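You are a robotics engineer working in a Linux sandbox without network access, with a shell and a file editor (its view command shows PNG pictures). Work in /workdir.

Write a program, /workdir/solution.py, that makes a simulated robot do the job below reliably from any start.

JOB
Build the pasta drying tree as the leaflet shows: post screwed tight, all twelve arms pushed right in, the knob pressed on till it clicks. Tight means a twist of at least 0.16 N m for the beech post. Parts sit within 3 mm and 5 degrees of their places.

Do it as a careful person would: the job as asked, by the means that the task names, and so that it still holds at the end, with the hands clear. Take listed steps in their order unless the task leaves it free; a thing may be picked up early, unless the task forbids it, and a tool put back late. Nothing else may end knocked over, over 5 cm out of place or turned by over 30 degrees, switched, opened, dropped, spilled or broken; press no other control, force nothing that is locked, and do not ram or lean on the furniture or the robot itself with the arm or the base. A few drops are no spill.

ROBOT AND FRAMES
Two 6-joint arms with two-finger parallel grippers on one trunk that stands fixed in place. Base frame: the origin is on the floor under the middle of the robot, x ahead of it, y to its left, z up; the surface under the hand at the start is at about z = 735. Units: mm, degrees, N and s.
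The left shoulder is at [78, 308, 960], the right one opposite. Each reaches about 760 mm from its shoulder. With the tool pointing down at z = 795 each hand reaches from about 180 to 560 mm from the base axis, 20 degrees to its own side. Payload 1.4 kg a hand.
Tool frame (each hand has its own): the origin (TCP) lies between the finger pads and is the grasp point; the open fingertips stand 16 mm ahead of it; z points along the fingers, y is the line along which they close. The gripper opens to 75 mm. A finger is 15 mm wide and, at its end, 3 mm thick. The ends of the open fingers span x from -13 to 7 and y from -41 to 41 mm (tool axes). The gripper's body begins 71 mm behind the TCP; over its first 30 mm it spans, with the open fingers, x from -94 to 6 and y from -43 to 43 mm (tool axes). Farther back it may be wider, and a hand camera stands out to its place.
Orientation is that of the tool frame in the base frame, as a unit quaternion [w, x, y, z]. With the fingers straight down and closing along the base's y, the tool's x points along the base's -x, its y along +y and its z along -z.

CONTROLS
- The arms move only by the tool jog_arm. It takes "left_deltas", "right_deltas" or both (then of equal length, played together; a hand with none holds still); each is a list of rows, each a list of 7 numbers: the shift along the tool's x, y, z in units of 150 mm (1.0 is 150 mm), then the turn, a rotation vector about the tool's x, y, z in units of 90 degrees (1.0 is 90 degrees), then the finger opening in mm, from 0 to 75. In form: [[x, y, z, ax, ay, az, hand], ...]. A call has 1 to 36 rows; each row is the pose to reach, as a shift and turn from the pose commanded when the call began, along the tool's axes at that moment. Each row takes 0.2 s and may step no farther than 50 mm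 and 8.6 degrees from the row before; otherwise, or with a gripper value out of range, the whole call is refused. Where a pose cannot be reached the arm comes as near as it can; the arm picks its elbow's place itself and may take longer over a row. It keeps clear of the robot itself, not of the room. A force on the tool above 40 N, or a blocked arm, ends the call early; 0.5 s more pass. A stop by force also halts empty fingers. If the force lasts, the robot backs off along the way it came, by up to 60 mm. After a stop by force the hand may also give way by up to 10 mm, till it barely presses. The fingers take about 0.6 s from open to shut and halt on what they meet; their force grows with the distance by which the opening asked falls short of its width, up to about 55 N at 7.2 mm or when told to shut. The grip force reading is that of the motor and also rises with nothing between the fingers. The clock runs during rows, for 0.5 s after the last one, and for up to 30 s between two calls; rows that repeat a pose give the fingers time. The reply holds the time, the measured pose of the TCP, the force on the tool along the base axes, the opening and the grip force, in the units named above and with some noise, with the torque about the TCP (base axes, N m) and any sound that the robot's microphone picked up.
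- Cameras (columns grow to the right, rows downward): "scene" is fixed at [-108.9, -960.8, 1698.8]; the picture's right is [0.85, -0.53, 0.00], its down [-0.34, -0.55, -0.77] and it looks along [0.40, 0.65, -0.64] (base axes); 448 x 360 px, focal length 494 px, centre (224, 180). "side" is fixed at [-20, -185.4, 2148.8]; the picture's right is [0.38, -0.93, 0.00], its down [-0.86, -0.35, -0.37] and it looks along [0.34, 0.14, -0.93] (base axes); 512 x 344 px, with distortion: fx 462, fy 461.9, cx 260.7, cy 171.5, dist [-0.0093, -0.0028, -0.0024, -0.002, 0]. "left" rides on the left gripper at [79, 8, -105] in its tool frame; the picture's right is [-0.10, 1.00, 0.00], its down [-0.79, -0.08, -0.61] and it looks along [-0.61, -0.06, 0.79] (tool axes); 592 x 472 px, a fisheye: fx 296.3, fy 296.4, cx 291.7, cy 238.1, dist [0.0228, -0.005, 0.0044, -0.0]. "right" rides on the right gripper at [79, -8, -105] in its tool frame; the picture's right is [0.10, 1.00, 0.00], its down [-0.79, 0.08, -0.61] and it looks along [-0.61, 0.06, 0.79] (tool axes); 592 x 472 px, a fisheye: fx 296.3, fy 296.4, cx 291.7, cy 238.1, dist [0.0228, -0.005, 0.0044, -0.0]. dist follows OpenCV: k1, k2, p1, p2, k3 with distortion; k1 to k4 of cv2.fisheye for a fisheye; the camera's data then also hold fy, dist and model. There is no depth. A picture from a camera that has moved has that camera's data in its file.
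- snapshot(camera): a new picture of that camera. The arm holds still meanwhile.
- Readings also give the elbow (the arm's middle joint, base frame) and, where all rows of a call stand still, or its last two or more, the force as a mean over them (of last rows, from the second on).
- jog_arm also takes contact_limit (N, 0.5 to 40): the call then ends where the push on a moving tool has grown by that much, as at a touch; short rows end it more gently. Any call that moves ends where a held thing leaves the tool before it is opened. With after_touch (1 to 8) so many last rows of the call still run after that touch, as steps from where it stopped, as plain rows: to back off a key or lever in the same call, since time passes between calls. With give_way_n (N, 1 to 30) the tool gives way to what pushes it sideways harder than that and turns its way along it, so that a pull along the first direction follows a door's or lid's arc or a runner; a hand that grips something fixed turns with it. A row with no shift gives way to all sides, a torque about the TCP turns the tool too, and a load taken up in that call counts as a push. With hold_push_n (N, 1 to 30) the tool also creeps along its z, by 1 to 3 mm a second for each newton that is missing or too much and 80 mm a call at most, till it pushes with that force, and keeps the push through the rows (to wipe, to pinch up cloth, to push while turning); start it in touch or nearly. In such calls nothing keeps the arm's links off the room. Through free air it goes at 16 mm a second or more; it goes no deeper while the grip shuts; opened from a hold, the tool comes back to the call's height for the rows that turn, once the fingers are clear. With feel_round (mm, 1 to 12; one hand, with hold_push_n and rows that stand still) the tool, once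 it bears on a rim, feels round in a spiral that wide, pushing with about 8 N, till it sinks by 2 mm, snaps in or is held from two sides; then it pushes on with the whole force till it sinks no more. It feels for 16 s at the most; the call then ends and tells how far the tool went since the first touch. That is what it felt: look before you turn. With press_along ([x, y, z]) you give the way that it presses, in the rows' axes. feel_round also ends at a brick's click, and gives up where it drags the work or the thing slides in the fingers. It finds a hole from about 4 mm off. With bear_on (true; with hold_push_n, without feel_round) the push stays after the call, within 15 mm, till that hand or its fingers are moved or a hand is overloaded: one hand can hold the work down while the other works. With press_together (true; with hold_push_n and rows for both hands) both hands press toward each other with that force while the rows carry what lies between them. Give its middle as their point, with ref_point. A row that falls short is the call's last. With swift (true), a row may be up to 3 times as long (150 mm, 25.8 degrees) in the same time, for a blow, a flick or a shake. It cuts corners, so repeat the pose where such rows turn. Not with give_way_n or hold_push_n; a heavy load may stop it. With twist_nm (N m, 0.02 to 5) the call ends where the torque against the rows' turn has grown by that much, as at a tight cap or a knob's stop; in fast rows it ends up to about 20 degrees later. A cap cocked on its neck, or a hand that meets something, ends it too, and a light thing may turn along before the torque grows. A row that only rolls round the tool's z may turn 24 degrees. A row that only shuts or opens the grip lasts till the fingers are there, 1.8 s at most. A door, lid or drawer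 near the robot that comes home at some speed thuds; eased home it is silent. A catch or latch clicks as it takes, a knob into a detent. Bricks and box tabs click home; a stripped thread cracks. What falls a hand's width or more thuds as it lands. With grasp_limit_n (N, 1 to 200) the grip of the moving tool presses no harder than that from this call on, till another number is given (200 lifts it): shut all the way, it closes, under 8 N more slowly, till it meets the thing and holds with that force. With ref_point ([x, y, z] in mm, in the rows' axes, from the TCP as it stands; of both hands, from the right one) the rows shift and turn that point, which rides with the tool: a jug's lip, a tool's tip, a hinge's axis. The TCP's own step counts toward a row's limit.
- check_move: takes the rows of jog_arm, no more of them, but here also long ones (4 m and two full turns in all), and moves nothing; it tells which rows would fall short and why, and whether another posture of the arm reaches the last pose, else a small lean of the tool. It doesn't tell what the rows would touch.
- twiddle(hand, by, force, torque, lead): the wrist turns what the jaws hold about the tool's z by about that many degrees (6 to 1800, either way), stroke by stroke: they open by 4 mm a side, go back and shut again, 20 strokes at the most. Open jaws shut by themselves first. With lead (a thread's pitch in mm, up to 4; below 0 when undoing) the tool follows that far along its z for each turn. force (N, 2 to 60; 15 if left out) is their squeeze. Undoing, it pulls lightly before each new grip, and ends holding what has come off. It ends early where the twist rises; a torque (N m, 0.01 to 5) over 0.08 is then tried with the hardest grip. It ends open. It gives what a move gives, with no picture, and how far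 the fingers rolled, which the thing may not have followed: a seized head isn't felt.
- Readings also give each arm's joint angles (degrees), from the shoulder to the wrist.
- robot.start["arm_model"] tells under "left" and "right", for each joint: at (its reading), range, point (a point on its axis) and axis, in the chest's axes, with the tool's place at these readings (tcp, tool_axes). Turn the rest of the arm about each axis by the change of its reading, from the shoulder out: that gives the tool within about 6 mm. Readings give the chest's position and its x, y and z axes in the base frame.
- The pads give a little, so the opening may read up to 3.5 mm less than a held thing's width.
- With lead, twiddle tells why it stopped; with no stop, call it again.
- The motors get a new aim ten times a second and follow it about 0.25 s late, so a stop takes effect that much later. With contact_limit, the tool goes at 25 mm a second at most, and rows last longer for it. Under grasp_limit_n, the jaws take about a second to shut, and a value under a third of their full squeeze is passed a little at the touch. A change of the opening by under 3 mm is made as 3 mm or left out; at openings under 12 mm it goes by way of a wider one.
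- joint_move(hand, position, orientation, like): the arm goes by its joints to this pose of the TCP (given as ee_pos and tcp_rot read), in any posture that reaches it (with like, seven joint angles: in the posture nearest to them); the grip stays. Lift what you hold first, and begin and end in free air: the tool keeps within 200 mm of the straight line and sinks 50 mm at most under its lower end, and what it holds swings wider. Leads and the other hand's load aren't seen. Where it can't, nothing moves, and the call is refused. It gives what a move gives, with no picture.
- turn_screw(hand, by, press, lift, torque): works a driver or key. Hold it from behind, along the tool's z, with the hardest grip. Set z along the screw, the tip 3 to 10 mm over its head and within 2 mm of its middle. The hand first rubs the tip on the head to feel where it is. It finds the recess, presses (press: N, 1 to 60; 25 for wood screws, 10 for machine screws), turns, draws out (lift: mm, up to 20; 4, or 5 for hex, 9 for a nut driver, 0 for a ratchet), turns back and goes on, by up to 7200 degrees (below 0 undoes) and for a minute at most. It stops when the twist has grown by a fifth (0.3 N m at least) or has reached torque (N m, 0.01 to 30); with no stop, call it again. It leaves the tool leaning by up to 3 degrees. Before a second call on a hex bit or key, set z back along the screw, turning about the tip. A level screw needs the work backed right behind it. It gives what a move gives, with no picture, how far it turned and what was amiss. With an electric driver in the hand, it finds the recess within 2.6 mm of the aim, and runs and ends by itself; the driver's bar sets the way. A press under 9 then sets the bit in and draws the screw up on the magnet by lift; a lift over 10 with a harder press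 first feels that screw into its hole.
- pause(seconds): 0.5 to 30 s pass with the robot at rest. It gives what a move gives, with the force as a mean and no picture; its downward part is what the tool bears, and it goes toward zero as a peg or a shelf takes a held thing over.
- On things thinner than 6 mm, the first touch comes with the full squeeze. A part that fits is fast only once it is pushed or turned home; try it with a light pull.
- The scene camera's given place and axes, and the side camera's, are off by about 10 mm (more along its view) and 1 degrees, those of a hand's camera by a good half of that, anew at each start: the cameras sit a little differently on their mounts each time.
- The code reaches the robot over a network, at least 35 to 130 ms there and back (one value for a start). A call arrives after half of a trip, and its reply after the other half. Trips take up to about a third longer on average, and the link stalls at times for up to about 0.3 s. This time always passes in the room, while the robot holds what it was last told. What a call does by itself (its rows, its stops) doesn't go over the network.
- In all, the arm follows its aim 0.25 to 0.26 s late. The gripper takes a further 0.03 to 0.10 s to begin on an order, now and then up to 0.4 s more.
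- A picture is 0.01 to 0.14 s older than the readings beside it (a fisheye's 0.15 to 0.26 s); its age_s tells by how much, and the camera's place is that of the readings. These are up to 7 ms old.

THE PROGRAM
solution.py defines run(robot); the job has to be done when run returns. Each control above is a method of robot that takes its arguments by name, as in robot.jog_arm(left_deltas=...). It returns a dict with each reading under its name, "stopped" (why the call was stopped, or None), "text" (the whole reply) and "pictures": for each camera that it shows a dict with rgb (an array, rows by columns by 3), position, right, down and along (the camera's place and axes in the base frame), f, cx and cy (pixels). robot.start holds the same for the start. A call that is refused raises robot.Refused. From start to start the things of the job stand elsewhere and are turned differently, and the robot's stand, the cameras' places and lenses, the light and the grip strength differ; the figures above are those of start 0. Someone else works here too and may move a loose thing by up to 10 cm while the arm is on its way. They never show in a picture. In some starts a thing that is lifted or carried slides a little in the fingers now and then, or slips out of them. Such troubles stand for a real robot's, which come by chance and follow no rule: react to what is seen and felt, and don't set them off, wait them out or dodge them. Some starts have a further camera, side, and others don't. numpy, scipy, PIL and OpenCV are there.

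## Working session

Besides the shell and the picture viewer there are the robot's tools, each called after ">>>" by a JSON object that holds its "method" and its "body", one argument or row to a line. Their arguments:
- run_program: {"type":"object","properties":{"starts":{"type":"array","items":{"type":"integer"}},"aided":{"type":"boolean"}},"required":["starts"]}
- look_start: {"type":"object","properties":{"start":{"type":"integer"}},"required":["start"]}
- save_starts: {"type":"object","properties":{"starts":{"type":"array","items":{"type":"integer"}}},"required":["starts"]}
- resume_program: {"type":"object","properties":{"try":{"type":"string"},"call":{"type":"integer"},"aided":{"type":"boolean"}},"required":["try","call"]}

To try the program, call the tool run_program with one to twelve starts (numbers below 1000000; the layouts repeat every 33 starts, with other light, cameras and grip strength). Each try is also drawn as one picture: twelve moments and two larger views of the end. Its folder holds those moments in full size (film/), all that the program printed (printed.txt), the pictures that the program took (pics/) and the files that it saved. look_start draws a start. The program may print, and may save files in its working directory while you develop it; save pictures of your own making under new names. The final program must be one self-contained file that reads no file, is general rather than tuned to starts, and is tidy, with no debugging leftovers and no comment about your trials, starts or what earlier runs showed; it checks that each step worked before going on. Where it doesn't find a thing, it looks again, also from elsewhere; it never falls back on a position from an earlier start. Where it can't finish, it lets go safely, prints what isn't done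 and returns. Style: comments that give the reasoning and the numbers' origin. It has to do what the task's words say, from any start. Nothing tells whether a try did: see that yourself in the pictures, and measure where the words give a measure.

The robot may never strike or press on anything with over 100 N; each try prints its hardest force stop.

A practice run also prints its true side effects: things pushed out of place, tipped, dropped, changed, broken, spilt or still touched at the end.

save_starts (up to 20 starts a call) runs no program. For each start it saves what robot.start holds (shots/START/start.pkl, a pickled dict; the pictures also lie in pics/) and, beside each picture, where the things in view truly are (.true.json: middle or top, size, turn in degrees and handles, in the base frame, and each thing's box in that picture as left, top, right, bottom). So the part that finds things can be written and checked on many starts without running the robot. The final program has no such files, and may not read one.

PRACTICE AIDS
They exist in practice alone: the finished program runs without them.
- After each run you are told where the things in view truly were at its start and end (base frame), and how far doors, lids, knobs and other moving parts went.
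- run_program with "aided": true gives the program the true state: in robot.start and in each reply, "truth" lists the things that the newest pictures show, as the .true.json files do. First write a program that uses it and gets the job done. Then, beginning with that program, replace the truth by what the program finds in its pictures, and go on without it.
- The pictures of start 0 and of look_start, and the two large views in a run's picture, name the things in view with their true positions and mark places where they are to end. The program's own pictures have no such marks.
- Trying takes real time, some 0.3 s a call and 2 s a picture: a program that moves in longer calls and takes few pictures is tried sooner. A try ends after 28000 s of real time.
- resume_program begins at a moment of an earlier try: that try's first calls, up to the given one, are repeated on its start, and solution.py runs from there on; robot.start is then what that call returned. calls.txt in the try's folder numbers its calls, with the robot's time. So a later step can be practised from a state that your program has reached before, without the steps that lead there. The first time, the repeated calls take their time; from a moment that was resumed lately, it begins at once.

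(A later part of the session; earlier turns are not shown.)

>>> {"method": "run_program", "body": {
  "starts": [3,5,6],
  "aided": true
}}

```text
start 3: the program ran to its end; ended at 104 s after 63 calls; force stops 0; side effects: none; picture: runs/008_start3/film.png
truly, at the start (base frame, mm): marble foot middle [465.0, -9.0, 752.0], turned -140.0 degrees; dowel arm middle [556.0, 458.0, 757.0], turned -24.0 degrees; dowel arm middle [541.0, 423.0, 757.0], turned -24.0 degrees; dowel arm middle [525.0, 388.0, 757.0], turned -24.0 degrees; dowel arm middle [510.0, 354.0, 757.0], turned -24.0 degrees; dowel arm middle [494.0, 319.0, 757.0], turned -24.0 degrees; dowel arm middle [479.0, 284.0, 757.0], turned -24.0 degrees; dowel arm middle [346.0, -201.0, 757.0], turned -10.0 degrees; dowel arm middle [339.0, -239.0, 757.0], turned -10.0 degrees; dowel arm middle [333.0, -276.0, 757.0], turned -10.0 degrees; dowel arm middle [326.0, -313.0, 757.0], turned -10.0 degrees; dowel arm middle [320.0, -351.0, 757.0], turned -10.0 degrees; dowel arm middle [313.0, -388.0, 757.0], turned -10.0 degrees; beech post middle [336.0, 72.0, 757.0], turned 96.0 degrees; red top knob middle [259.0, -54.0, 751.0], turned -123.0 degrees; post holder middle [222.0, 207.0, 746.0], turned -98.0 degrees
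truly, at the end (base frame, mm): marble foot middle [465.0, -9.0, 752.0], turned -140.0 degrees; dowel arm middle [556.0, 458.0, 757.0], turned -24.0 degrees; dowel arm middle [541.0, 423.0, 757.0], turned -24.0 degrees; dowel arm middle [525.0, 388.0, 757.0], turned -24.0 degrees; dowel arm middle [510.0, 354.0, 757.0], turned -24.0 degrees; dowel arm middle [494.0, 319.0, 757.0], turned -24.0 degrees; dowel arm middle [479.0, 284.0, 757.0], turned -24.0 degrees; dowel arm middle [346.0, -201.0, 757.0], turned -10.0 degrees; dowel arm middle [339.0, -239.0, 757.0], turned -10.0 degrees; dowel arm middle [333.0, -276.0, 757.0], turned -10.0 degrees; dowel arm middle [326.0, -313.0, 757.0], turned -10.0 degrees; dowel arm middle [320.0, -351.0, 757.0], turned -10.0 degrees; dowel arm middle [313.0, -388.0, 757.0], turned -10.0 degrees; beech post middle [590.0, -46.0, 757.0], turned 10.0 degrees; red top knob middle [259.0, -54.0, 751.0], turned -123.0 degrees; leaflet middle [721.0, -143.0, 868.0], turned -81.0 degrees

start 5: the program ran to its end; ended at 127 s after 68 calls; force stops 0; side effects: none; picture: runs/008_start5/film.png
truly, at the start (base frame, mm): marble foot middle [428.0, 3.0, 752.0], turned 0.0 degrees; dowel arm middle [599.0, 465.0, 757.0], turned -13.0 degrees; dowel arm middle [590.0, 428.0, 757.0], turned -13.0 degrees; dowel arm middle [582.0, 391.0, 757.0], turned -13.0 degrees; dowel arm middle [573.0, 354.0, 757.0], turned -13.0 degrees; dowel arm middle [564.0, 317.0, 757.0], turned -13.0 degrees; dowel arm middle [555.0, 280.0, 757.0], turned -13.0 degrees; dowel arm middle [329.0, -178.0, 757.0], turned 17.0 degrees; dowel arm middle [340.0, -215.0, 757.0], turned 17.0 degrees; dowel arm middle [352.0, -251.0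, 757.0], turned 17.0 degrees; dowel arm middle [363.0, -287.0, 757.0], turned 17.0 degrees; dowel arm middle [374.0, -324.0, 757.0], turned 17.0 degrees; dowel arm middle [385.0, -360.0, 757.0], turned 17.0 degrees; beech post middle [309.0, 168.0, 872.0], turned -103.0 degrees; red top knob middle [281.0, -80.0, 757.0], turned -117.0 degrees; arm holder middle [357.0, -269.0, 746.0], turned -73.0 degrees
truly, at the end (base frame, mm): marble foot middle [428.0, 3.0, 752.0], turned 0.0 degrees; dowel arm middle [599.0, 465.0, 757.0], turned -13.0 degrees; dowel arm middle [590.0, 428.0, 757.0], turned -13.0 degrees; dowel arm middle [582.0, 391.0, 757.0], turned -13.0 degrees; dowel arm middle [573.0, 354.0, 757.0], turned -13.0 degrees; dowel arm middle [564.0, 317.0, 757.0], turned -13.0 degrees; dowel arm middle [555.0, 280.0, 757.0], turned -13.0 degrees; dowel arm middle [329.0, -178.0, 757.0], turned 17.0 degrees; dowel arm middle [340.0, -215.0, 757.0], turned 17.0 degrees; dowel arm middle [352.0, -251.0, 757.0], turned 17.0 degrees; dowel arm middle [363.0, -287.0, 757.0], turned 17.0 degrees; dowel arm middle [374.0, -324.0, 757.0], turned 17.0 degrees; dowel arm middle [385.0, -360.0, 757.0], turned 17.0 degrees; beech post middle [542.0, 111.0, 770.0], turned 126.0 degrees; red top knob middle [281.0, -80.0, 757.0], turned -117.0 degrees; post holder middle [306.0, 163.0, 746.0], turned -103.0 degrees

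start 6: the program ran to its end; ended at 118 s after 68 calls; force stops 0; side effects: pt stand was pushed out of place; picture: runs/008_start6/film.png
truly, at the start (base frame, mm): marble foot middle [386.0, 37.0, 752.0], turned 96.0 degrees; dowel arm middle [533.0, 473.0, 757.0], turned -16.0 degrees; dowel arm middle [522.0, 437.0, 757.0], turned -16.0 degrees; dowel arm middle [511.0, 400.0, 757.0], turned -16.0 degrees; dowel arm middle [501.0, 364.0, 757.0], turned -16.0 degrees; dowel arm middle [490.0, 327.0, 757.0], turned -16.0 degrees; dowel arm middle [479.0, 291.0, 757.0], turned -16.0 degrees; dowel arm middle [483.0, -222.0, 757.0], turned -34.0 degrees; dowel arm middle [461.0, -253.0, 757.0], turned -34.0 degrees; dowel arm middle [440.0, -284.0, 757.0], turned -34.0 degrees; dowel arm middle [418.0, -316.0, 757.0], turned -34.0 degrees; dowel arm middle [397.0, -347.0, 757.0], turned -34.0 degrees; dowel arm middle [375.0, -378.0, 757.0], turned -34.0 degrees; beech post middle [319.0, 168.0, 766.0], turned 18.0 degrees; red top knob middle [320.0, -104.0, 751.0], turned -24.0 degrees; arm holder middle [429.0, -300.0, 746.0], turned -124.0 degrees
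truly, at the end (base frame, mm): marble foot middle [386.0, 37.0, 752.0], turned 96.0 degrees; dowel arm middle [533.0, 473.0, 757.0], turned -16.0 degrees; dowel arm middle [522.0, 437.0, 757.0], turned -16.0 degrees; dowel arm middle [511.0, 400.0, 757.0], turned -16.0 degrees; dowel arm middle [501.0, 364.0, 757.0], turned -16.0 degrees; dowel arm middle [490.0, 327.0, 757.0], turned -16.0 degrees; dowel arm middle [479.0, 291.0, 757.0], turned -16.0 degrees; dowel arm middle [483.0, -222.0, 757.0], turned -34.0 degrees; dowel arm middle [461.0, -253.0, 757.0], turned -34.0 degrees; dowel arm middle [440.0, -284.0, 757.0], turned -34.0 degrees; dowel arm middle [418.0, -316.0, 757.0], turned -34.0 degrees; dowel arm middle [397.0, -347.0, 757.0], turned -34.0 degrees; dowel arm middle [375.0, -378.0, 757.0], turned -34.0 degrees; beech post middle [438.0, 185.0, 757.0], turned -104.0 degrees; red top knob middle [320.0, -104.0, 751.0], turned -24.0 degrees; arm holder middle [429.0, -300.0, 746.0], turned -124.0 degrees
```

```bash
cd /workdir && ls && ls runs/008_start3 && grep -v '  see' runs/008_start3/dbg.txt | cut -c1-260 | head -120
```

```text
build.py
cal0.py
cal1.py
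cal_0.pkl
cal_23.pkl
cal_26.pkl
cal_33.pkl
cal_66.pkl
cal_7.pkl
devwrap.py
e1.py
fakebot.py
fit0.py
geo.py
kin.py
lib0.py
mont.py
pics
rect.py
replay.py
runs
shots
solution.py
src
start0
stiff.py
summ.py
sv.py
t_col.py
t_dim.py
t_fing.py
t_fing2.py
t_fing3.py
t_kin.py
t_knob.py
t_survey.py
v
vis0.py
calls.jsonl
calls.txt
ck_12_set_post.bin
ck_34_screw_post.bin
ck_38_end.bin
ck_43_stroke0.bin
ck_47_stroke1.bin
ck_51_stroke2.bin
ck_55_stroke3.bin
ck_59_stroke4.bin
ck_63_stroke5.bin
dbg.txt
film
film.png
pics
printed.txt
solution.py
[1] play l rows=7 t=2.1 at [ 275.9  321.7 1050.9] lag [ 1.1 -2.2  2.7 -0.2 -0.  -0.4] F [ 0.9 -0.1  1.8] w 75.0   
[1] play r rows=7 t=2.1 at [ 276.4 -320.1 1052.6] lag [0.7 0.7 1.  0.3 0.1 0.1] F [-1.6 -0.5 -1.8] w 75.0   
[2] TRUTH [('foot', 465.0, -9.0, 752.0, -140.0, 0), ('post', 336.0, 72.0, 757.0, 96.0, 90), ('knob', 259.0, -54.0, 751.0, -123.0, 88)]
[3] TRUTH [('foot', 465.0, -9.0, 752.0, -140.0, 0), ('post', 336.0, 72.0, 757.0, 96.0, 90), ('knob', 259.0, -54.0, 751.0, -123.0, 88)]
[4] play l rows=9 t=4.6 at [ 432.3  240.1 1045.7] lag [ 1.5 -1.1  1.   0.1 -0.5  0.2] F [-2.7  1.2 -2. ] w 75.0   
[4] play r rows=9 t=4.6 at [ 431.9 -239.4 1047.6] lag [ 1.9  0.4 -0.8 -0.3 -0.3 -0.1] F [-3.1 -0.5 -1.7] w 75.0   
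[5] TRUTH [('foot', 465.0, -9.0, 752.0, -140.0, 0), ('post', 336.0, 72.0, 757.0, 96.0, 90), ('knob', 259.0, -54.0, 751.0, -123.0, 88)]
[6] TRUTH [('foot', 465.0, -9.0, 752.0, -140.0, 0), ('post', 336.0, 72.0, 757.0, 96.0, 90), ('knob', 259.0, -54.0, 751.0, -123.0, 88)]
[7] play l rows=10 t=7.4 at [ 338.2  136.7 1043.7] lag [ 0.2 -0.1  0.4 -0.2 -0.1 -0.5] F [-0.3  1.3 -1.4] w 75.0   
[7] play r rows=10 t=7.4 at [ 337.  -137.6 1044. ] lag [ 1.4  1.   0.2  0.2 -0.1  0.5] F [2.5 1.  1.3] w 75.0   
[8] TRUTH [('foot', 465.0, -9.0, 752.0, -140.0, 0), ('post', 336.0, 72.0, 757.0, 96.0, 90), ('knob', 259.0, -54.0, 751.0, -123.0, 88)]
[9] TRUTH [('foot', 465.0, -9.0, 752.0, -140.0, 0), ('post', 336.0, 72.0, 757.0, 96.0, 90), ('knob', 259.0, -54.0, 751.0, -123.0, 88)]
[10] play l rows=10 t=10.2 at [ 402.7  359.  1043.6] lag [ 1.1  0.2 -0.  -0.1 -0.1 -0.4] F [-1.  -0.6 -1.2] w 75.0   
[10] play r rows=10 t=10.2 at [ 402.7 -359.9 1043.8] lag [ 1.1  0.7 -0.2 -0.1  0.1  0.5] F [-2.9 -0.1 -1.5] w 75.0   
[11] TRUTH [('foot', 465.0, -9.0, 752.0, -140.0, 0), ('post', 336.0, 72.0, 757.0, 96.0, 90), ('knob', 259.0, -54.0, 751.0, -123.0, 88)]
[12] TRUTH [('foot', 465.0, -9.0, 752.0, -140.0, 0), ('post', 336.0, 72.0, 757.0, 96.0, 90), ('knob', 259.0, -54.0, 751.0, -123.0, 88)]
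[12] rack 1 [0.73, 0.76, 0.71, 0.83] [501. 363.   0.] -26
[12] rack -1 [0.78, 0.73, 0.22, 0.74] [ 330. -294.    0.] -6
[12] foot 1.24 [468. -15.   0.]
[12] post lying 0.58 [339.  66.   0.] 6
[12] post standing 0.47 [219. 246.   0.]
[12] holes 7.16 [7.16 3.17]
[12] knob 0.98 [267. -51.   0.]
[12] CHECKPOINT set_post
[12] post plan [(69.45113446567996, 'left', (115, 5, 0, 120, 4.060074548987927, 32.207055233430886))]
[13] play l rows=13 t=20.0 at [336.8  70.8 821.1] lag [ 0.7 -0.7 -1.9  0.1 -0.   0.2] F [-0.6  0.2  1. ] w 66.0   
[14] TRUTH [('foot', 465.0, -9.0, 752.0, -140.0, 0), ('post', 336.0, 72.0, 757.0, 96.0, 90), ('knob', 259.0, -54.0, 751.0, -123.0, 88)]
[15] play l rows=6 t=21.9 at [333.   69.2 760.7] lag [-0.5 -0.5 -1.2 -0.1  0.3  0.4] F [-0.5  0.2  1.2] w 66.0   
[16] play l rows=2 t=23.1 at [333.3  69.  759.5] lag [-0.9 -0.3  0.   0.   0.1  0. ] F [ 2.4 -0.6  1.6] w 43.4   
[17] play l rows=5 t=24.6 at [333.8  68.3 805.5] lag [-1.3  0.4  3.9 -0.   0.2  0.2] F [-0.1  0.4 -2.9] w 43.4   
[18] TRUTH [('foot', 465.0, -9.0, 752.0, -140.0, 0), ('post', 337.0, 72.0, 802.0, 95.0, 90), ('knob', 259.0, -54.0, 751.0, -123.0, 88)]
[19] play l rows=11 t=27.5 at [481.  -36.5 899.8] lag [ 1.4  0.2  6.  -1.1 -1.4  0.8] F [-1.4  2.  -1.2] w 43.4   
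[20] play r rows=8 t=29.6 at [ 509.2 -121.6  862.4] lag [ 0.1 -0.4 -0.4  0.5  0.   0.1] F [-5.9  0.  -0.5] w 75.0   
[21] TRUTH [('foot', 465.0, -9.0, 752.0, -140.0, 0), ('post', 478.0, -32.0, 906.0, 29.0, 2), ('knob', 259.0, -54.0, 751.0, -123.0, 88), ('flet', 716.0, -144.0, 868.0, -81.0, 0)]
[22] TRUTH [('foot', 465.0, -9.0, 752.0, -140.0, 0), ('post', 478.0, -32.0, 906.0, 29.0, 2), ('knob', 259.0, -54.0, 751.0, -123.0, 88), ('flet', 716.0, -144.0, 868.0, -81.0, 0)]
[22] post off [  4.39  -0.35 -10.12  -0.86  -0.7    0.  ]
[23] play l rows=6 t=31.6 at [483.8 -36.9 891.5] lag [ 0.4  0.5  4.5 -1.  -1.   0.5] F [-1.1 -0.4 -0.6] w 43.4   
[24] play l rows=2 t=32.5 at [482.  -36.1 889.3] lag [ 0.8  0.2  5.6 -1.  -0.9  0.3] F [ 2.1 -2.7 -4.8] w 43.4   
[25] play l rows=2 t=33.5 at [481.5 -35.3 889.4] lag [ 1.6 -0.8  6.6 -1.3 -0.9  0.3] F [ 1.4 -2.9 -2.4] w 43.4   
[26] play l rows=2 t=34.4 at [482.7 -36.  890.4] lag [ 1.2 -1.2  6.5 -1.4 -1.1  0.2] F [-0.5  0.2 -4.1] w 43.4   
[27] TRUTH [('foot', 465.0, -9.0, 752.0, -140.0, 0), ('post', 479.0, -31.0, 896.0, 29.0, 1), ('knob', 259.0, -54.0, 751.0, -123.0, 88), ('flet', 716.0, -144.0, 868.0, -81.0, 0)]
[28] TRUTH [('foot', 465.0, -9.0, 752.0, -140.0, 0), ('post', 479.0, -31.0, 896.0, 29.0, 1), ('knob', 259.0, -54.0, 751.0, -123.0, 88), ('flet', 716.0, -144.0, 868.0, -81.0, 0)]
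[28] post off [ 1.43  0.39 -2.76 -0.11 -0.    0.  ]
[29] play l rows=2 t=35.5 at [481.8 -37.3 890.2] lag [ 2.1 -0.8  4.  -1.5 -1.1  0.1] F [-2.6  2.  -0.8] w 43.4   
[30] play l rows=3 t=36.7 at [482.4 -37.  888.6] lag [ 1.8 -0.1  3.6 -1.1 -0.9  0.4] F [-1.4  0.4 -1. ] w 43.4   
[31] play l rows=2 t=37.6 at [482.7 -36.8 888.5] lag [ 1.3  0.2  3.3 -0.9 -1.   0.5] F [-2.1  2.  -0.1] w 43.4   
[32] play l rows=2 t=38.6 at [482.7 -36.8 888.5] lag [ 0.7  0.6  2.9 -0.7 -1.   0.6] F [-1.7  0.7 -0.6] w 43.4   
[33] TRUTH [('foot', 465.0, -9.0, 752.0, -140.0, 0), ('post', 481.0, -31.0, 895.0, 29.0, 1), ('knob', 259.0, -54.0, 751.0, -123.0, 88), ('flet', 716.0, -144.0, 868.0, -81.0, 0)]
[34] TRUTH [('foot', 465.0, -9.0, 752.0, -140.0, 0), ('post', 481.0, -31.0, 895.0, 29.0, 1), ('knob', 259.0, -54.0, 751.0, -123.0, 88), ('flet', 716.0, -144.0, 868.0, -81.0, 0)]
[34] post off [ 0.    0.67 -1.36  0.29 -0.02 -0.  ]
[34] CHECKPOINT screw_post
[35] play l rows=4 t=40.1 at [482.8 -35.6 888.2] lag [ 0.4 -0.8 -4.4 -0.6  0.2 -0.4] F [-2.6  1.2  4.8] w 43.4   
[35] post over foot [ 3.09  0.26 39.21]
[36] play l rows=4 t=41.5 at [483.4 -34.3 887.4] lag [ -0.2  -2.1 -11.6  -0.3   1.4  -1.5] F [-1.7  1.5  8.7] w 43.4   
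[36] post over foot [ 6.07  0.99 38.56]
[37] TRUTH [('foot', 465.0, -9.0, 752.0, -140.0, 0), ('post', 481.0, -27.0, 895.0, 32.0, 1), ('knob', 259.0, -54.0, 751.0, -123.0, 88), ('flet', 716.0, -144.0, 868.0, -81.0, 0)]
[38] TRUTH [('foot', 465.0, -9.0, 752.0, -140.0, 0), ('post', 481.0, -27.0, 895.0, 32.0, 1), ('knob', 259.0, -54.0, 751.0, -123.0, 88), ('flet', 716.0, -144.0, 868.0, -81.0, 0)]
[38] post over foot [ 5.72  1.06 39.14]
[38] CHECKPOINT end
[39] play r rows=36 t=43.2 at [ 518.6 -147.6  883.3] lag [0. 0. 0. 0. 0. 0.] F [-5.2  0.4 -0.6] w 75.0   [('right hand out of reach, approached as far as the arm can', 'row 5 (row 5: joint 4 at its end (1 is at the shoulder); short by 6.0 mm and 0.0 degrees)')
[39] stroke 0
[40] play l rows=20 t=47.7 at [477.3 -37.1 879. ] lag [ 6.4  4.3 -3.3  0.8 -1.7  1.3] F [-5.1 -1.3  1. ] w 43.4   
[40] torque [-0.31, 0.12, 0.09]
[41] TRUTH [('foot', 465.0, -9.0, 752.0, -140.0, 0), ('post', 471.0, -38.0, 885.0, -62.0, 5), ('knob', 259.0, -54.0, 751.0, -123.0, 88), ('flet', 716.0, -144.0, 868.0, -81.0, 0)]
[42] play l rows=16 t=51.7 at [483.8 -37.5 877.8] lag [-0.4  1.4 -2.1 -0.2 -0.   0.5] F [-2.4  3.5  1.5] w 62.4   
[43] play l rows=2 t=53.4 at [484.1 -38.1 878.3] lag [-0.6  2.  -2.6  0.4  0.4  0.2] F [-0.6 -0.4  1. ] w 41.3   
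[43] CHECKPOINT stroke0
[43] stroke 1
[44] play l rows=20 t=58.0 at [470.6 -39.7 878.9] lag [13.2  6.9 -3.2  1.5 -3.4  2.8] F [-6.1 -2.9  0.7] w 41.3   
[44] torque [-0.48, 0.26, 0.1]
[45] TRUTH [('foot', 465.0, -9.0, 752.0, -140.0, 0), ('post', 458.0, -24.0, 886.0, -115.0, 6), ('knob', 259.0, -54.0, 751.0, -123.0, 88), ('flet', 716.0, -144.0, 868.0, -81.0, 0)]
[46] play l rows=16 t=62.0 at [483.6 -35.1 877.2] lag [-0.1 -0.9 -1.5 -0.2  0.   0.1] F [0.3 3.7 1.2] w 62.4   
[47] play l rows=2 t=63.1 at [483.1 -33.9 876.8] lag [ 0.4 -2.1 -1.1 -0.8 -0.1 -0.4] F [ 1.3 -0.1 -0.1] w 39.1   
[47] CHECKPOINT stroke1
[47] stroke 2
[48] play l rows=20 t=67.7 at [471.6 -37.9 877.2] lag [12.2  5.1 -1.6  1.5 -3.9  2.6] F [-8.8  1.6  5.1] w 39.0   
[48] torque [0.18, 0.44, 0.24]
[49] TRUTH [('foot', 465.0, -9.0, 752.0, -140.0, 0), ('post', 454.0, -4.0, 886.0, 163.0, 7), ('knob', 259.0, -54.0, 751.0, -123.0, 88), ('flet', 716.0, -144.0, 868.0, -81.0, 0)]
[50] play l rows=16 t=71.7 at [484.3 -37.  877.1] lag [-0.8  0.9 -1.4  0.2  0.   0.4] F [-2.7  3.4  1.8] w 62.0   
[51] play l rows=2 t=73.3 at [482.9 -32.8 877.5] lag [ 0.6 -3.2 -1.8 -1.2 -0.1 -0.8] F [-2.1  2.8  0.8] w 39.3   
[51] CHECKPOINT stroke2
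[51] stroke 3
[52] play l rows=20 t=77.9 at [472.8 -37.5 877.2] lag [10.9  4.7 -1.5  1.1 -3.7  2.2] F [-7.6  2.5  4. ] w 39.3   
[52] torque [0.06, 0.43, 0.18]
[53] TRUTH [('foot', 465.0, -9.0, 752.0, -140.0, 0), ('post', 456.0, -4.0, 886.0, 101.0, 7), ('knob', 259.0, -54.0, 751.0, -123.0, 88), ('flet', 716.0, -144.0, 868.0, -81.0, 0)]
[54] play l rows=16 t=81.9 at [484.2 -37.2 876.4] lag [-0.8  1.1 -0.8  0.1 -0.   0.1] F [-1.3  2.8  0.6] w 62.3   
[55] play l rows=2 t=83.5 at [483.5 -35.3 875.3] lag [ 0.  -0.7  0.3 -0.8 -0.2 -0.3] F [-1.3  3.   1.6] w 41.3   
[55] CHECKPOINT stroke3
[55] stroke 4
[56] play l rows=20 t=88.1 at [476.7 -34.9 874.4] lag [ 7.   2.1  1.3  0.8 -2.7  1.4] F [-4.6  1.5  2.9] w 41.3   
[56] torque [0.04, 0.21, 0.07]
[57] TRUTH [('foot', 465.0, -9.0, 752.0, -140.0, 0), ('post', 465.0, -17.0, 885.0, 17.0, 15), ('knob', 259.0, -54.0, 751.0, -123.0, 88), ('flet', 716.0, -144.0, 868.0, -81.0, 0)]
[58] play l rows=16 t=92.1 at [483.9 -37.3 876.6] lag [-0.4  1.2 -0.9  0.   0.2  0.4] F [-0.6  1.5  0.6] w 62.4   
[59] play l rows=2 t=93.4 at [483.6 -36.3 876.2] lag [-0.1  0.2 -0.6 -0.   0.1  0.1] F [0.2 0.7 0.4] w 0.0   
[59] CHECKPOINT stroke4
[59] stroke 5
[60] play l rows=20 t=98.0 at [484.4 -33.4 878. ] lag [-0.7  0.6 -2.3  0.3  0.3 -0.3] F [-1.8  0.5  0. ] w 0.0   
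[60] torque [-0.02, -0.02, 0.03]
[61] TRUTH [('foot', 465.0, -9.0, 752.0, -140.0, 0), ('post', 590.0, -46.0, 757.0, 10.0, 90), ('knob', 259.0, -54.0, 751.0, -123.0, 88), ('flet', 721.0, -143.0, 868.0, -81.0, 0)]
[62] play l rows=16 t=102.2 at [483.9 -36.9 877.3] lag [-0.5  0.9 -1.6  0.  -0.1  0.2] F [0.2 2.1 0.1] w 61.8   
[63] play l rows=2 t=103.5 at [484.3 -35.9 877. ] lag [-0.8 -0.2 -1.3 -0.1  0.1  0.1] F [0.3 0.5 0.7] w 0.0   
[63] CHECKPOINT stroke5
```

```bash
cd /workdir && wc -l src/* *.py && cat src/p1_base.py
```

```text
    23 src/dev_head.py
    34 src/dev_tail.py
   201 src/p1_base.py
   603 src/p2_vision.py
   251 src/p3_motion.py
   213 src/p4_job.py
    13 build.py
    61 cal0.py
    56 cal1.py
    31 devwrap.py
    15 e1.py
    24 fakebot.py
    23 fit0.py
    28 geo.py
    45 kin.py
    58 lib0.py
    14 mont.py
    11 rect.py
    35 replay.py
  1341 solution.py
     8 stiff.py
    16 summ.py
     5 sv.py
    24 t_col.py
    23 t_dim.py
    26 t_fing.py
    65 t_fing2.py
    60 t_fing3.py
    12 t_kin.py
    11 t_knob.py
    44 t_survey.py
    33 vis0.py
  3407 total
"""Builds the pasta drying tree: post onto the foot, twelve arms level by level, then the knob.

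The arms' readings are off by several degrees, so everything is measured with the hand cameras.
One Kalman filter holds the errors of both arms and the poses of the parts; each picture updates
it through the outlines of the parts' known shapes. Moves are planned in true space and turned
into the readings that get there. Units: mm, degrees, N.
"""
from collections import namedtuple

import cv2
import numpy as np
from scipy.spatial.transform import Rotation

# Sizes of the kit, as the hand cameras measure them.
TABLE = 735.0                                   # height of the table top (task text)
FOOT_R, FOOT_H, STUD_H = 75.0, 20.0, 15.0
POST_R, POST_H, SPIGOT_R, SPIGOT_H = 22.0, 240.0, 5.0, 10.0
HOLE_Z = 100.0 + 24.0 * np.arange(6)            # six levels of two opposite holes ...
HOLE_TURN = 30.0                                # ... each turned this much from the one below
HOLE_DEPTH = 18.0
DOWEL_R, DOWEL_L = 6.0, 150.0
RACK_PITCH, RACK_H = 38.0, 22.0                 # the arms lie half sunk in their racks
BALL_R, BALL_Z, COLLAR_R, COLLAR_H = 16.0, 29.0, 15.0, 12.0

X, Y, Z = np.eye(3)
RAD = np.pi / 180


class GiveUp(Exception):
    """A step could not be completed; the message says which."""


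# ---------------------------------------------------------------- geometry

def norm(v):
    return np.linalg.norm(v, axis=-1)


def unit(v):
    v = np.asarray(v, float)
    return v / (norm(v)[..., None] + 1e-12)


def dot(a, b):
    return (a * b).sum(-1)


def wrap(angle, period=360.0):
    return (angle + period / 2) % period - period / 2


def ramp(value, zero, one):
    return np.clip((value - zero) / (one - zero), 0, 1)


def heading(angle):
    """Level unit vector(s) at this azimuth."""
    a = np.asarray(angle) * RAD
    return np.stack([np.cos(a), np.sin(a), 0 * a], -1)


def azimuth(v):
    return np.arctan2(v[..., 1], v[..., 0]) / RAD


def between(a, b):
    return np.arccos(np.clip(dot(unit(a), unit(b)), -1, 1)) / RAD


def spin(axis, angle):
    """Rotation matrices about coordinate axis 0, 1 or 2."""
    a = np.asarray(angle, float) * RAD
    i, j = (axis + 1) % 3, (axis + 2) % 3
    R = np.zeros(a.shape + (3, 3))
    R[..., axis, axis] = 1
    R[..., i, i] = R[..., j, j] = np.cos(a)
    R[..., j, i], R[..., i, j] = np.sin(a), -np.sin(a)
    return R


def rot(vector):
    return cv2.Rodrigues(np.asarray(vector, float) * RAD)[0]


def rotvec(R):
    return Rotation.from_matrix(R).as_rotvec() / RAD


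def frame(R=np.eye(3), p=(0, 0, 0)):
    R, p = np.asarray(R, float), np.asarray(p, float)
    T = np.zeros(np.broadcast_shapes(R.shape[:-2], p.shape[:-1]) + (4, 4))
    T[..., :3, :3], T[..., :3, 3], T[..., 3, 3] = R, p, 1
    return T


def along(z, p=(0, 0, 0), x=Z):
    """Frame at p with this z axis, its x axis as near to x as can be."""
    z = unit(z)
    y = np.cross(z, x)
    y = unit(y if norm(y) > 1e-3 else np.cross(z, np.roll(x, 1)))
    return frame(np.column_stack([np.cross(y, z), y, z]), p)


def place(T):
    return T[..., :3, 3]


def inv(T):
    return np.linalg.inv(T)


def carry(T, points):
    return np.asarray(points) @ np.swapaxes(T[..., :3, :3], -1, -2) + (
        place(T) if T.ndim == 2 else place(T)[..., None, :])


def shifted(T, by):
    return frame(T[..., :3, :3], place(T) + by)


def nudged(T, twist):
    """T shifted by twist[:3] and turned about its own origin by twist[3:]."""
    return frame(rot(twist[3:6]) @ T[:3, :3], place(T) + twist[:3])


def swung(T, centre, vector):
    """T turned about a point."""
    return frame(rot(vector), centre) @ shifted(T, -np.asarray(centre))


def gap(A, B):
    """The twist that nudges A to B."""
    return np.r_[place(B) - place(A), rotvec(B[:3, :3] @ A[:3, :3].T)]


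def to_segment(points, a, b):
    t = np.clip((points - a) @ (b - a) / (dot(b - a, b - a) + 1e-9), 0, 1)
    return norm(points - a - t[..., None] * (b - a))


# ---------------------------------------------------------------- arm model

# Link sizes and joint ranges from robot.start["arm_model"]; the two arms are mirror images.
SHOULDER = np.array([60.0, 300.0, 960.0])       # on the first (upright) axis, level with the second
SHOULDER_OUT, UPPER_ARM, WRIST_LINK = 20.0, 264.0, 74.0
FOREARM = np.array([245.0, 0.0, 60.0])
WRIST = np.array([-44.0, 0.0, -166.3])          # where the last two axes cross, in the tool frame
LOWEST = np.array([-148.0, -88, 2, -88, 2, -118])
HIGHEST = np.array([173.0, 118, 175, 88, 178, 118])
TOOL_DOWN = np.diag([-1.0, 1, -1])


def chain(side, q):
    """Tool pose, a point on each joint axis and the axes; side is +1 (left) or -1 (right)."""
    q = np.asarray(q, float)
    yaw = spin(2, -side * q[..., 0])
    upper, fore, link = (yaw @ spin(1, a) for a in
                         (q[..., 1], q[..., 1] + q[..., 2] - 90, q[..., 1:4].sum(-1) - 180))
    hand = link @ spin(0, side * (q[..., 4] - 90))
    R = hand @ spin(2, side * q[..., 5]) @ TOOL_DOWN
    base = SHOULDER * [1, side, 1] + 0 * yaw[..., 0]
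    shoulder = base + SHOULDER_OUT * yaw[..., 0]
    elbow = shoulder + UPPER_ARM * upper[..., 2]
    knuckle = elbow + fore @ FOREARM
    wrist = knuckle - WRIST_LINK * link[..., 2]
    points = np.stack([base, shoulder, elbow, knuckle, wrist, wrist], -2)
    axes = np.stack([-side * yaw[..., 2]] + 3 * [yaw[..., 1]]
                    + [side * link[..., 0], side * hand[..., 2]], -2)
    return frame(R, wrist - R @ WRIST), points, axes


def joints_for(side, T):
    """Inverse of chain. Out of reach, the elbow angle comes out far beyond its range."""
    wrist = place(T) + T[..., :3, :3] @ WRIST - SHOULDER * [1, side, 1]
    yaw = azimuth(wrist)
    M = spin(2, -yaw) @ T[..., :3, :3] @ TOOL_DOWN
    pitch = np.arctan2(M[..., 0, 2], M[..., 2, 2])
    out = norm(wrist[..., :2]) - SHOULDER_OUT + WRIST_LINK * np.sin(pitch)
    up = wrist[..., 2] + WRIST_LINK * np.cos(pitch)
    fore = norm(FOREARM)
    cosine = (out ** 2 + up ** 2 - UPPER_ARM ** 2 - fore ** 2) / (2 * UPPER_ARM * fore)
    bend = np.arccos(np.clip(cosine, -1, 1))
    lean = np.arctan2(out, up) - np.arctan2(fore * np.sin(bend), UPPER_ARM + fore * np.cos(bend))
    j2, j3 = lean / RAD, (bend + np.arctan2(FOREARM[2], FOREARM[0])) / RAD
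    return np.stack([-side * yaw, j2, np.where(cosine > 1, -90, j3), wrap(pitch / RAD + 180 - j2 - j3),
                     90 - side * np.arcsin(np.clip(M[..., 1, 2], -1, 1)) / RAD,
                     side * np.arctan2(M[..., 1, 0], M[..., 1, 1]) / RAD], -1)


def leeway(q):
    """Degrees left to the nearest joint stop. The elbow is straight at 14, so it counts from 20."""
    return np.minimum(np.minimum(q - LOWEST, HIGHEST - q).min(-1), q[..., 2] - 20)


def weight_torques(tool, points, axes):
    """Gravity's torque (N m) at the joints, from rough link masses; the links sag by it."""
    masses = [(1.3, points[1:3].mean(0), 2), (1.0, points[2:4].mean(0), 3),
              (0.45, 0.3 * points[3] + 0.7 * points[4], 4), (0.4, points[5], 5),
              (0.7, carry(tool, [-35, 0, -85]), 6)]
    return sum(dot(axes, np.cross(at - points, -9.81e-3 * kg * Z)) * (np.arange(6) < carried_by)
               for kg, at, carried_by in masses)
```

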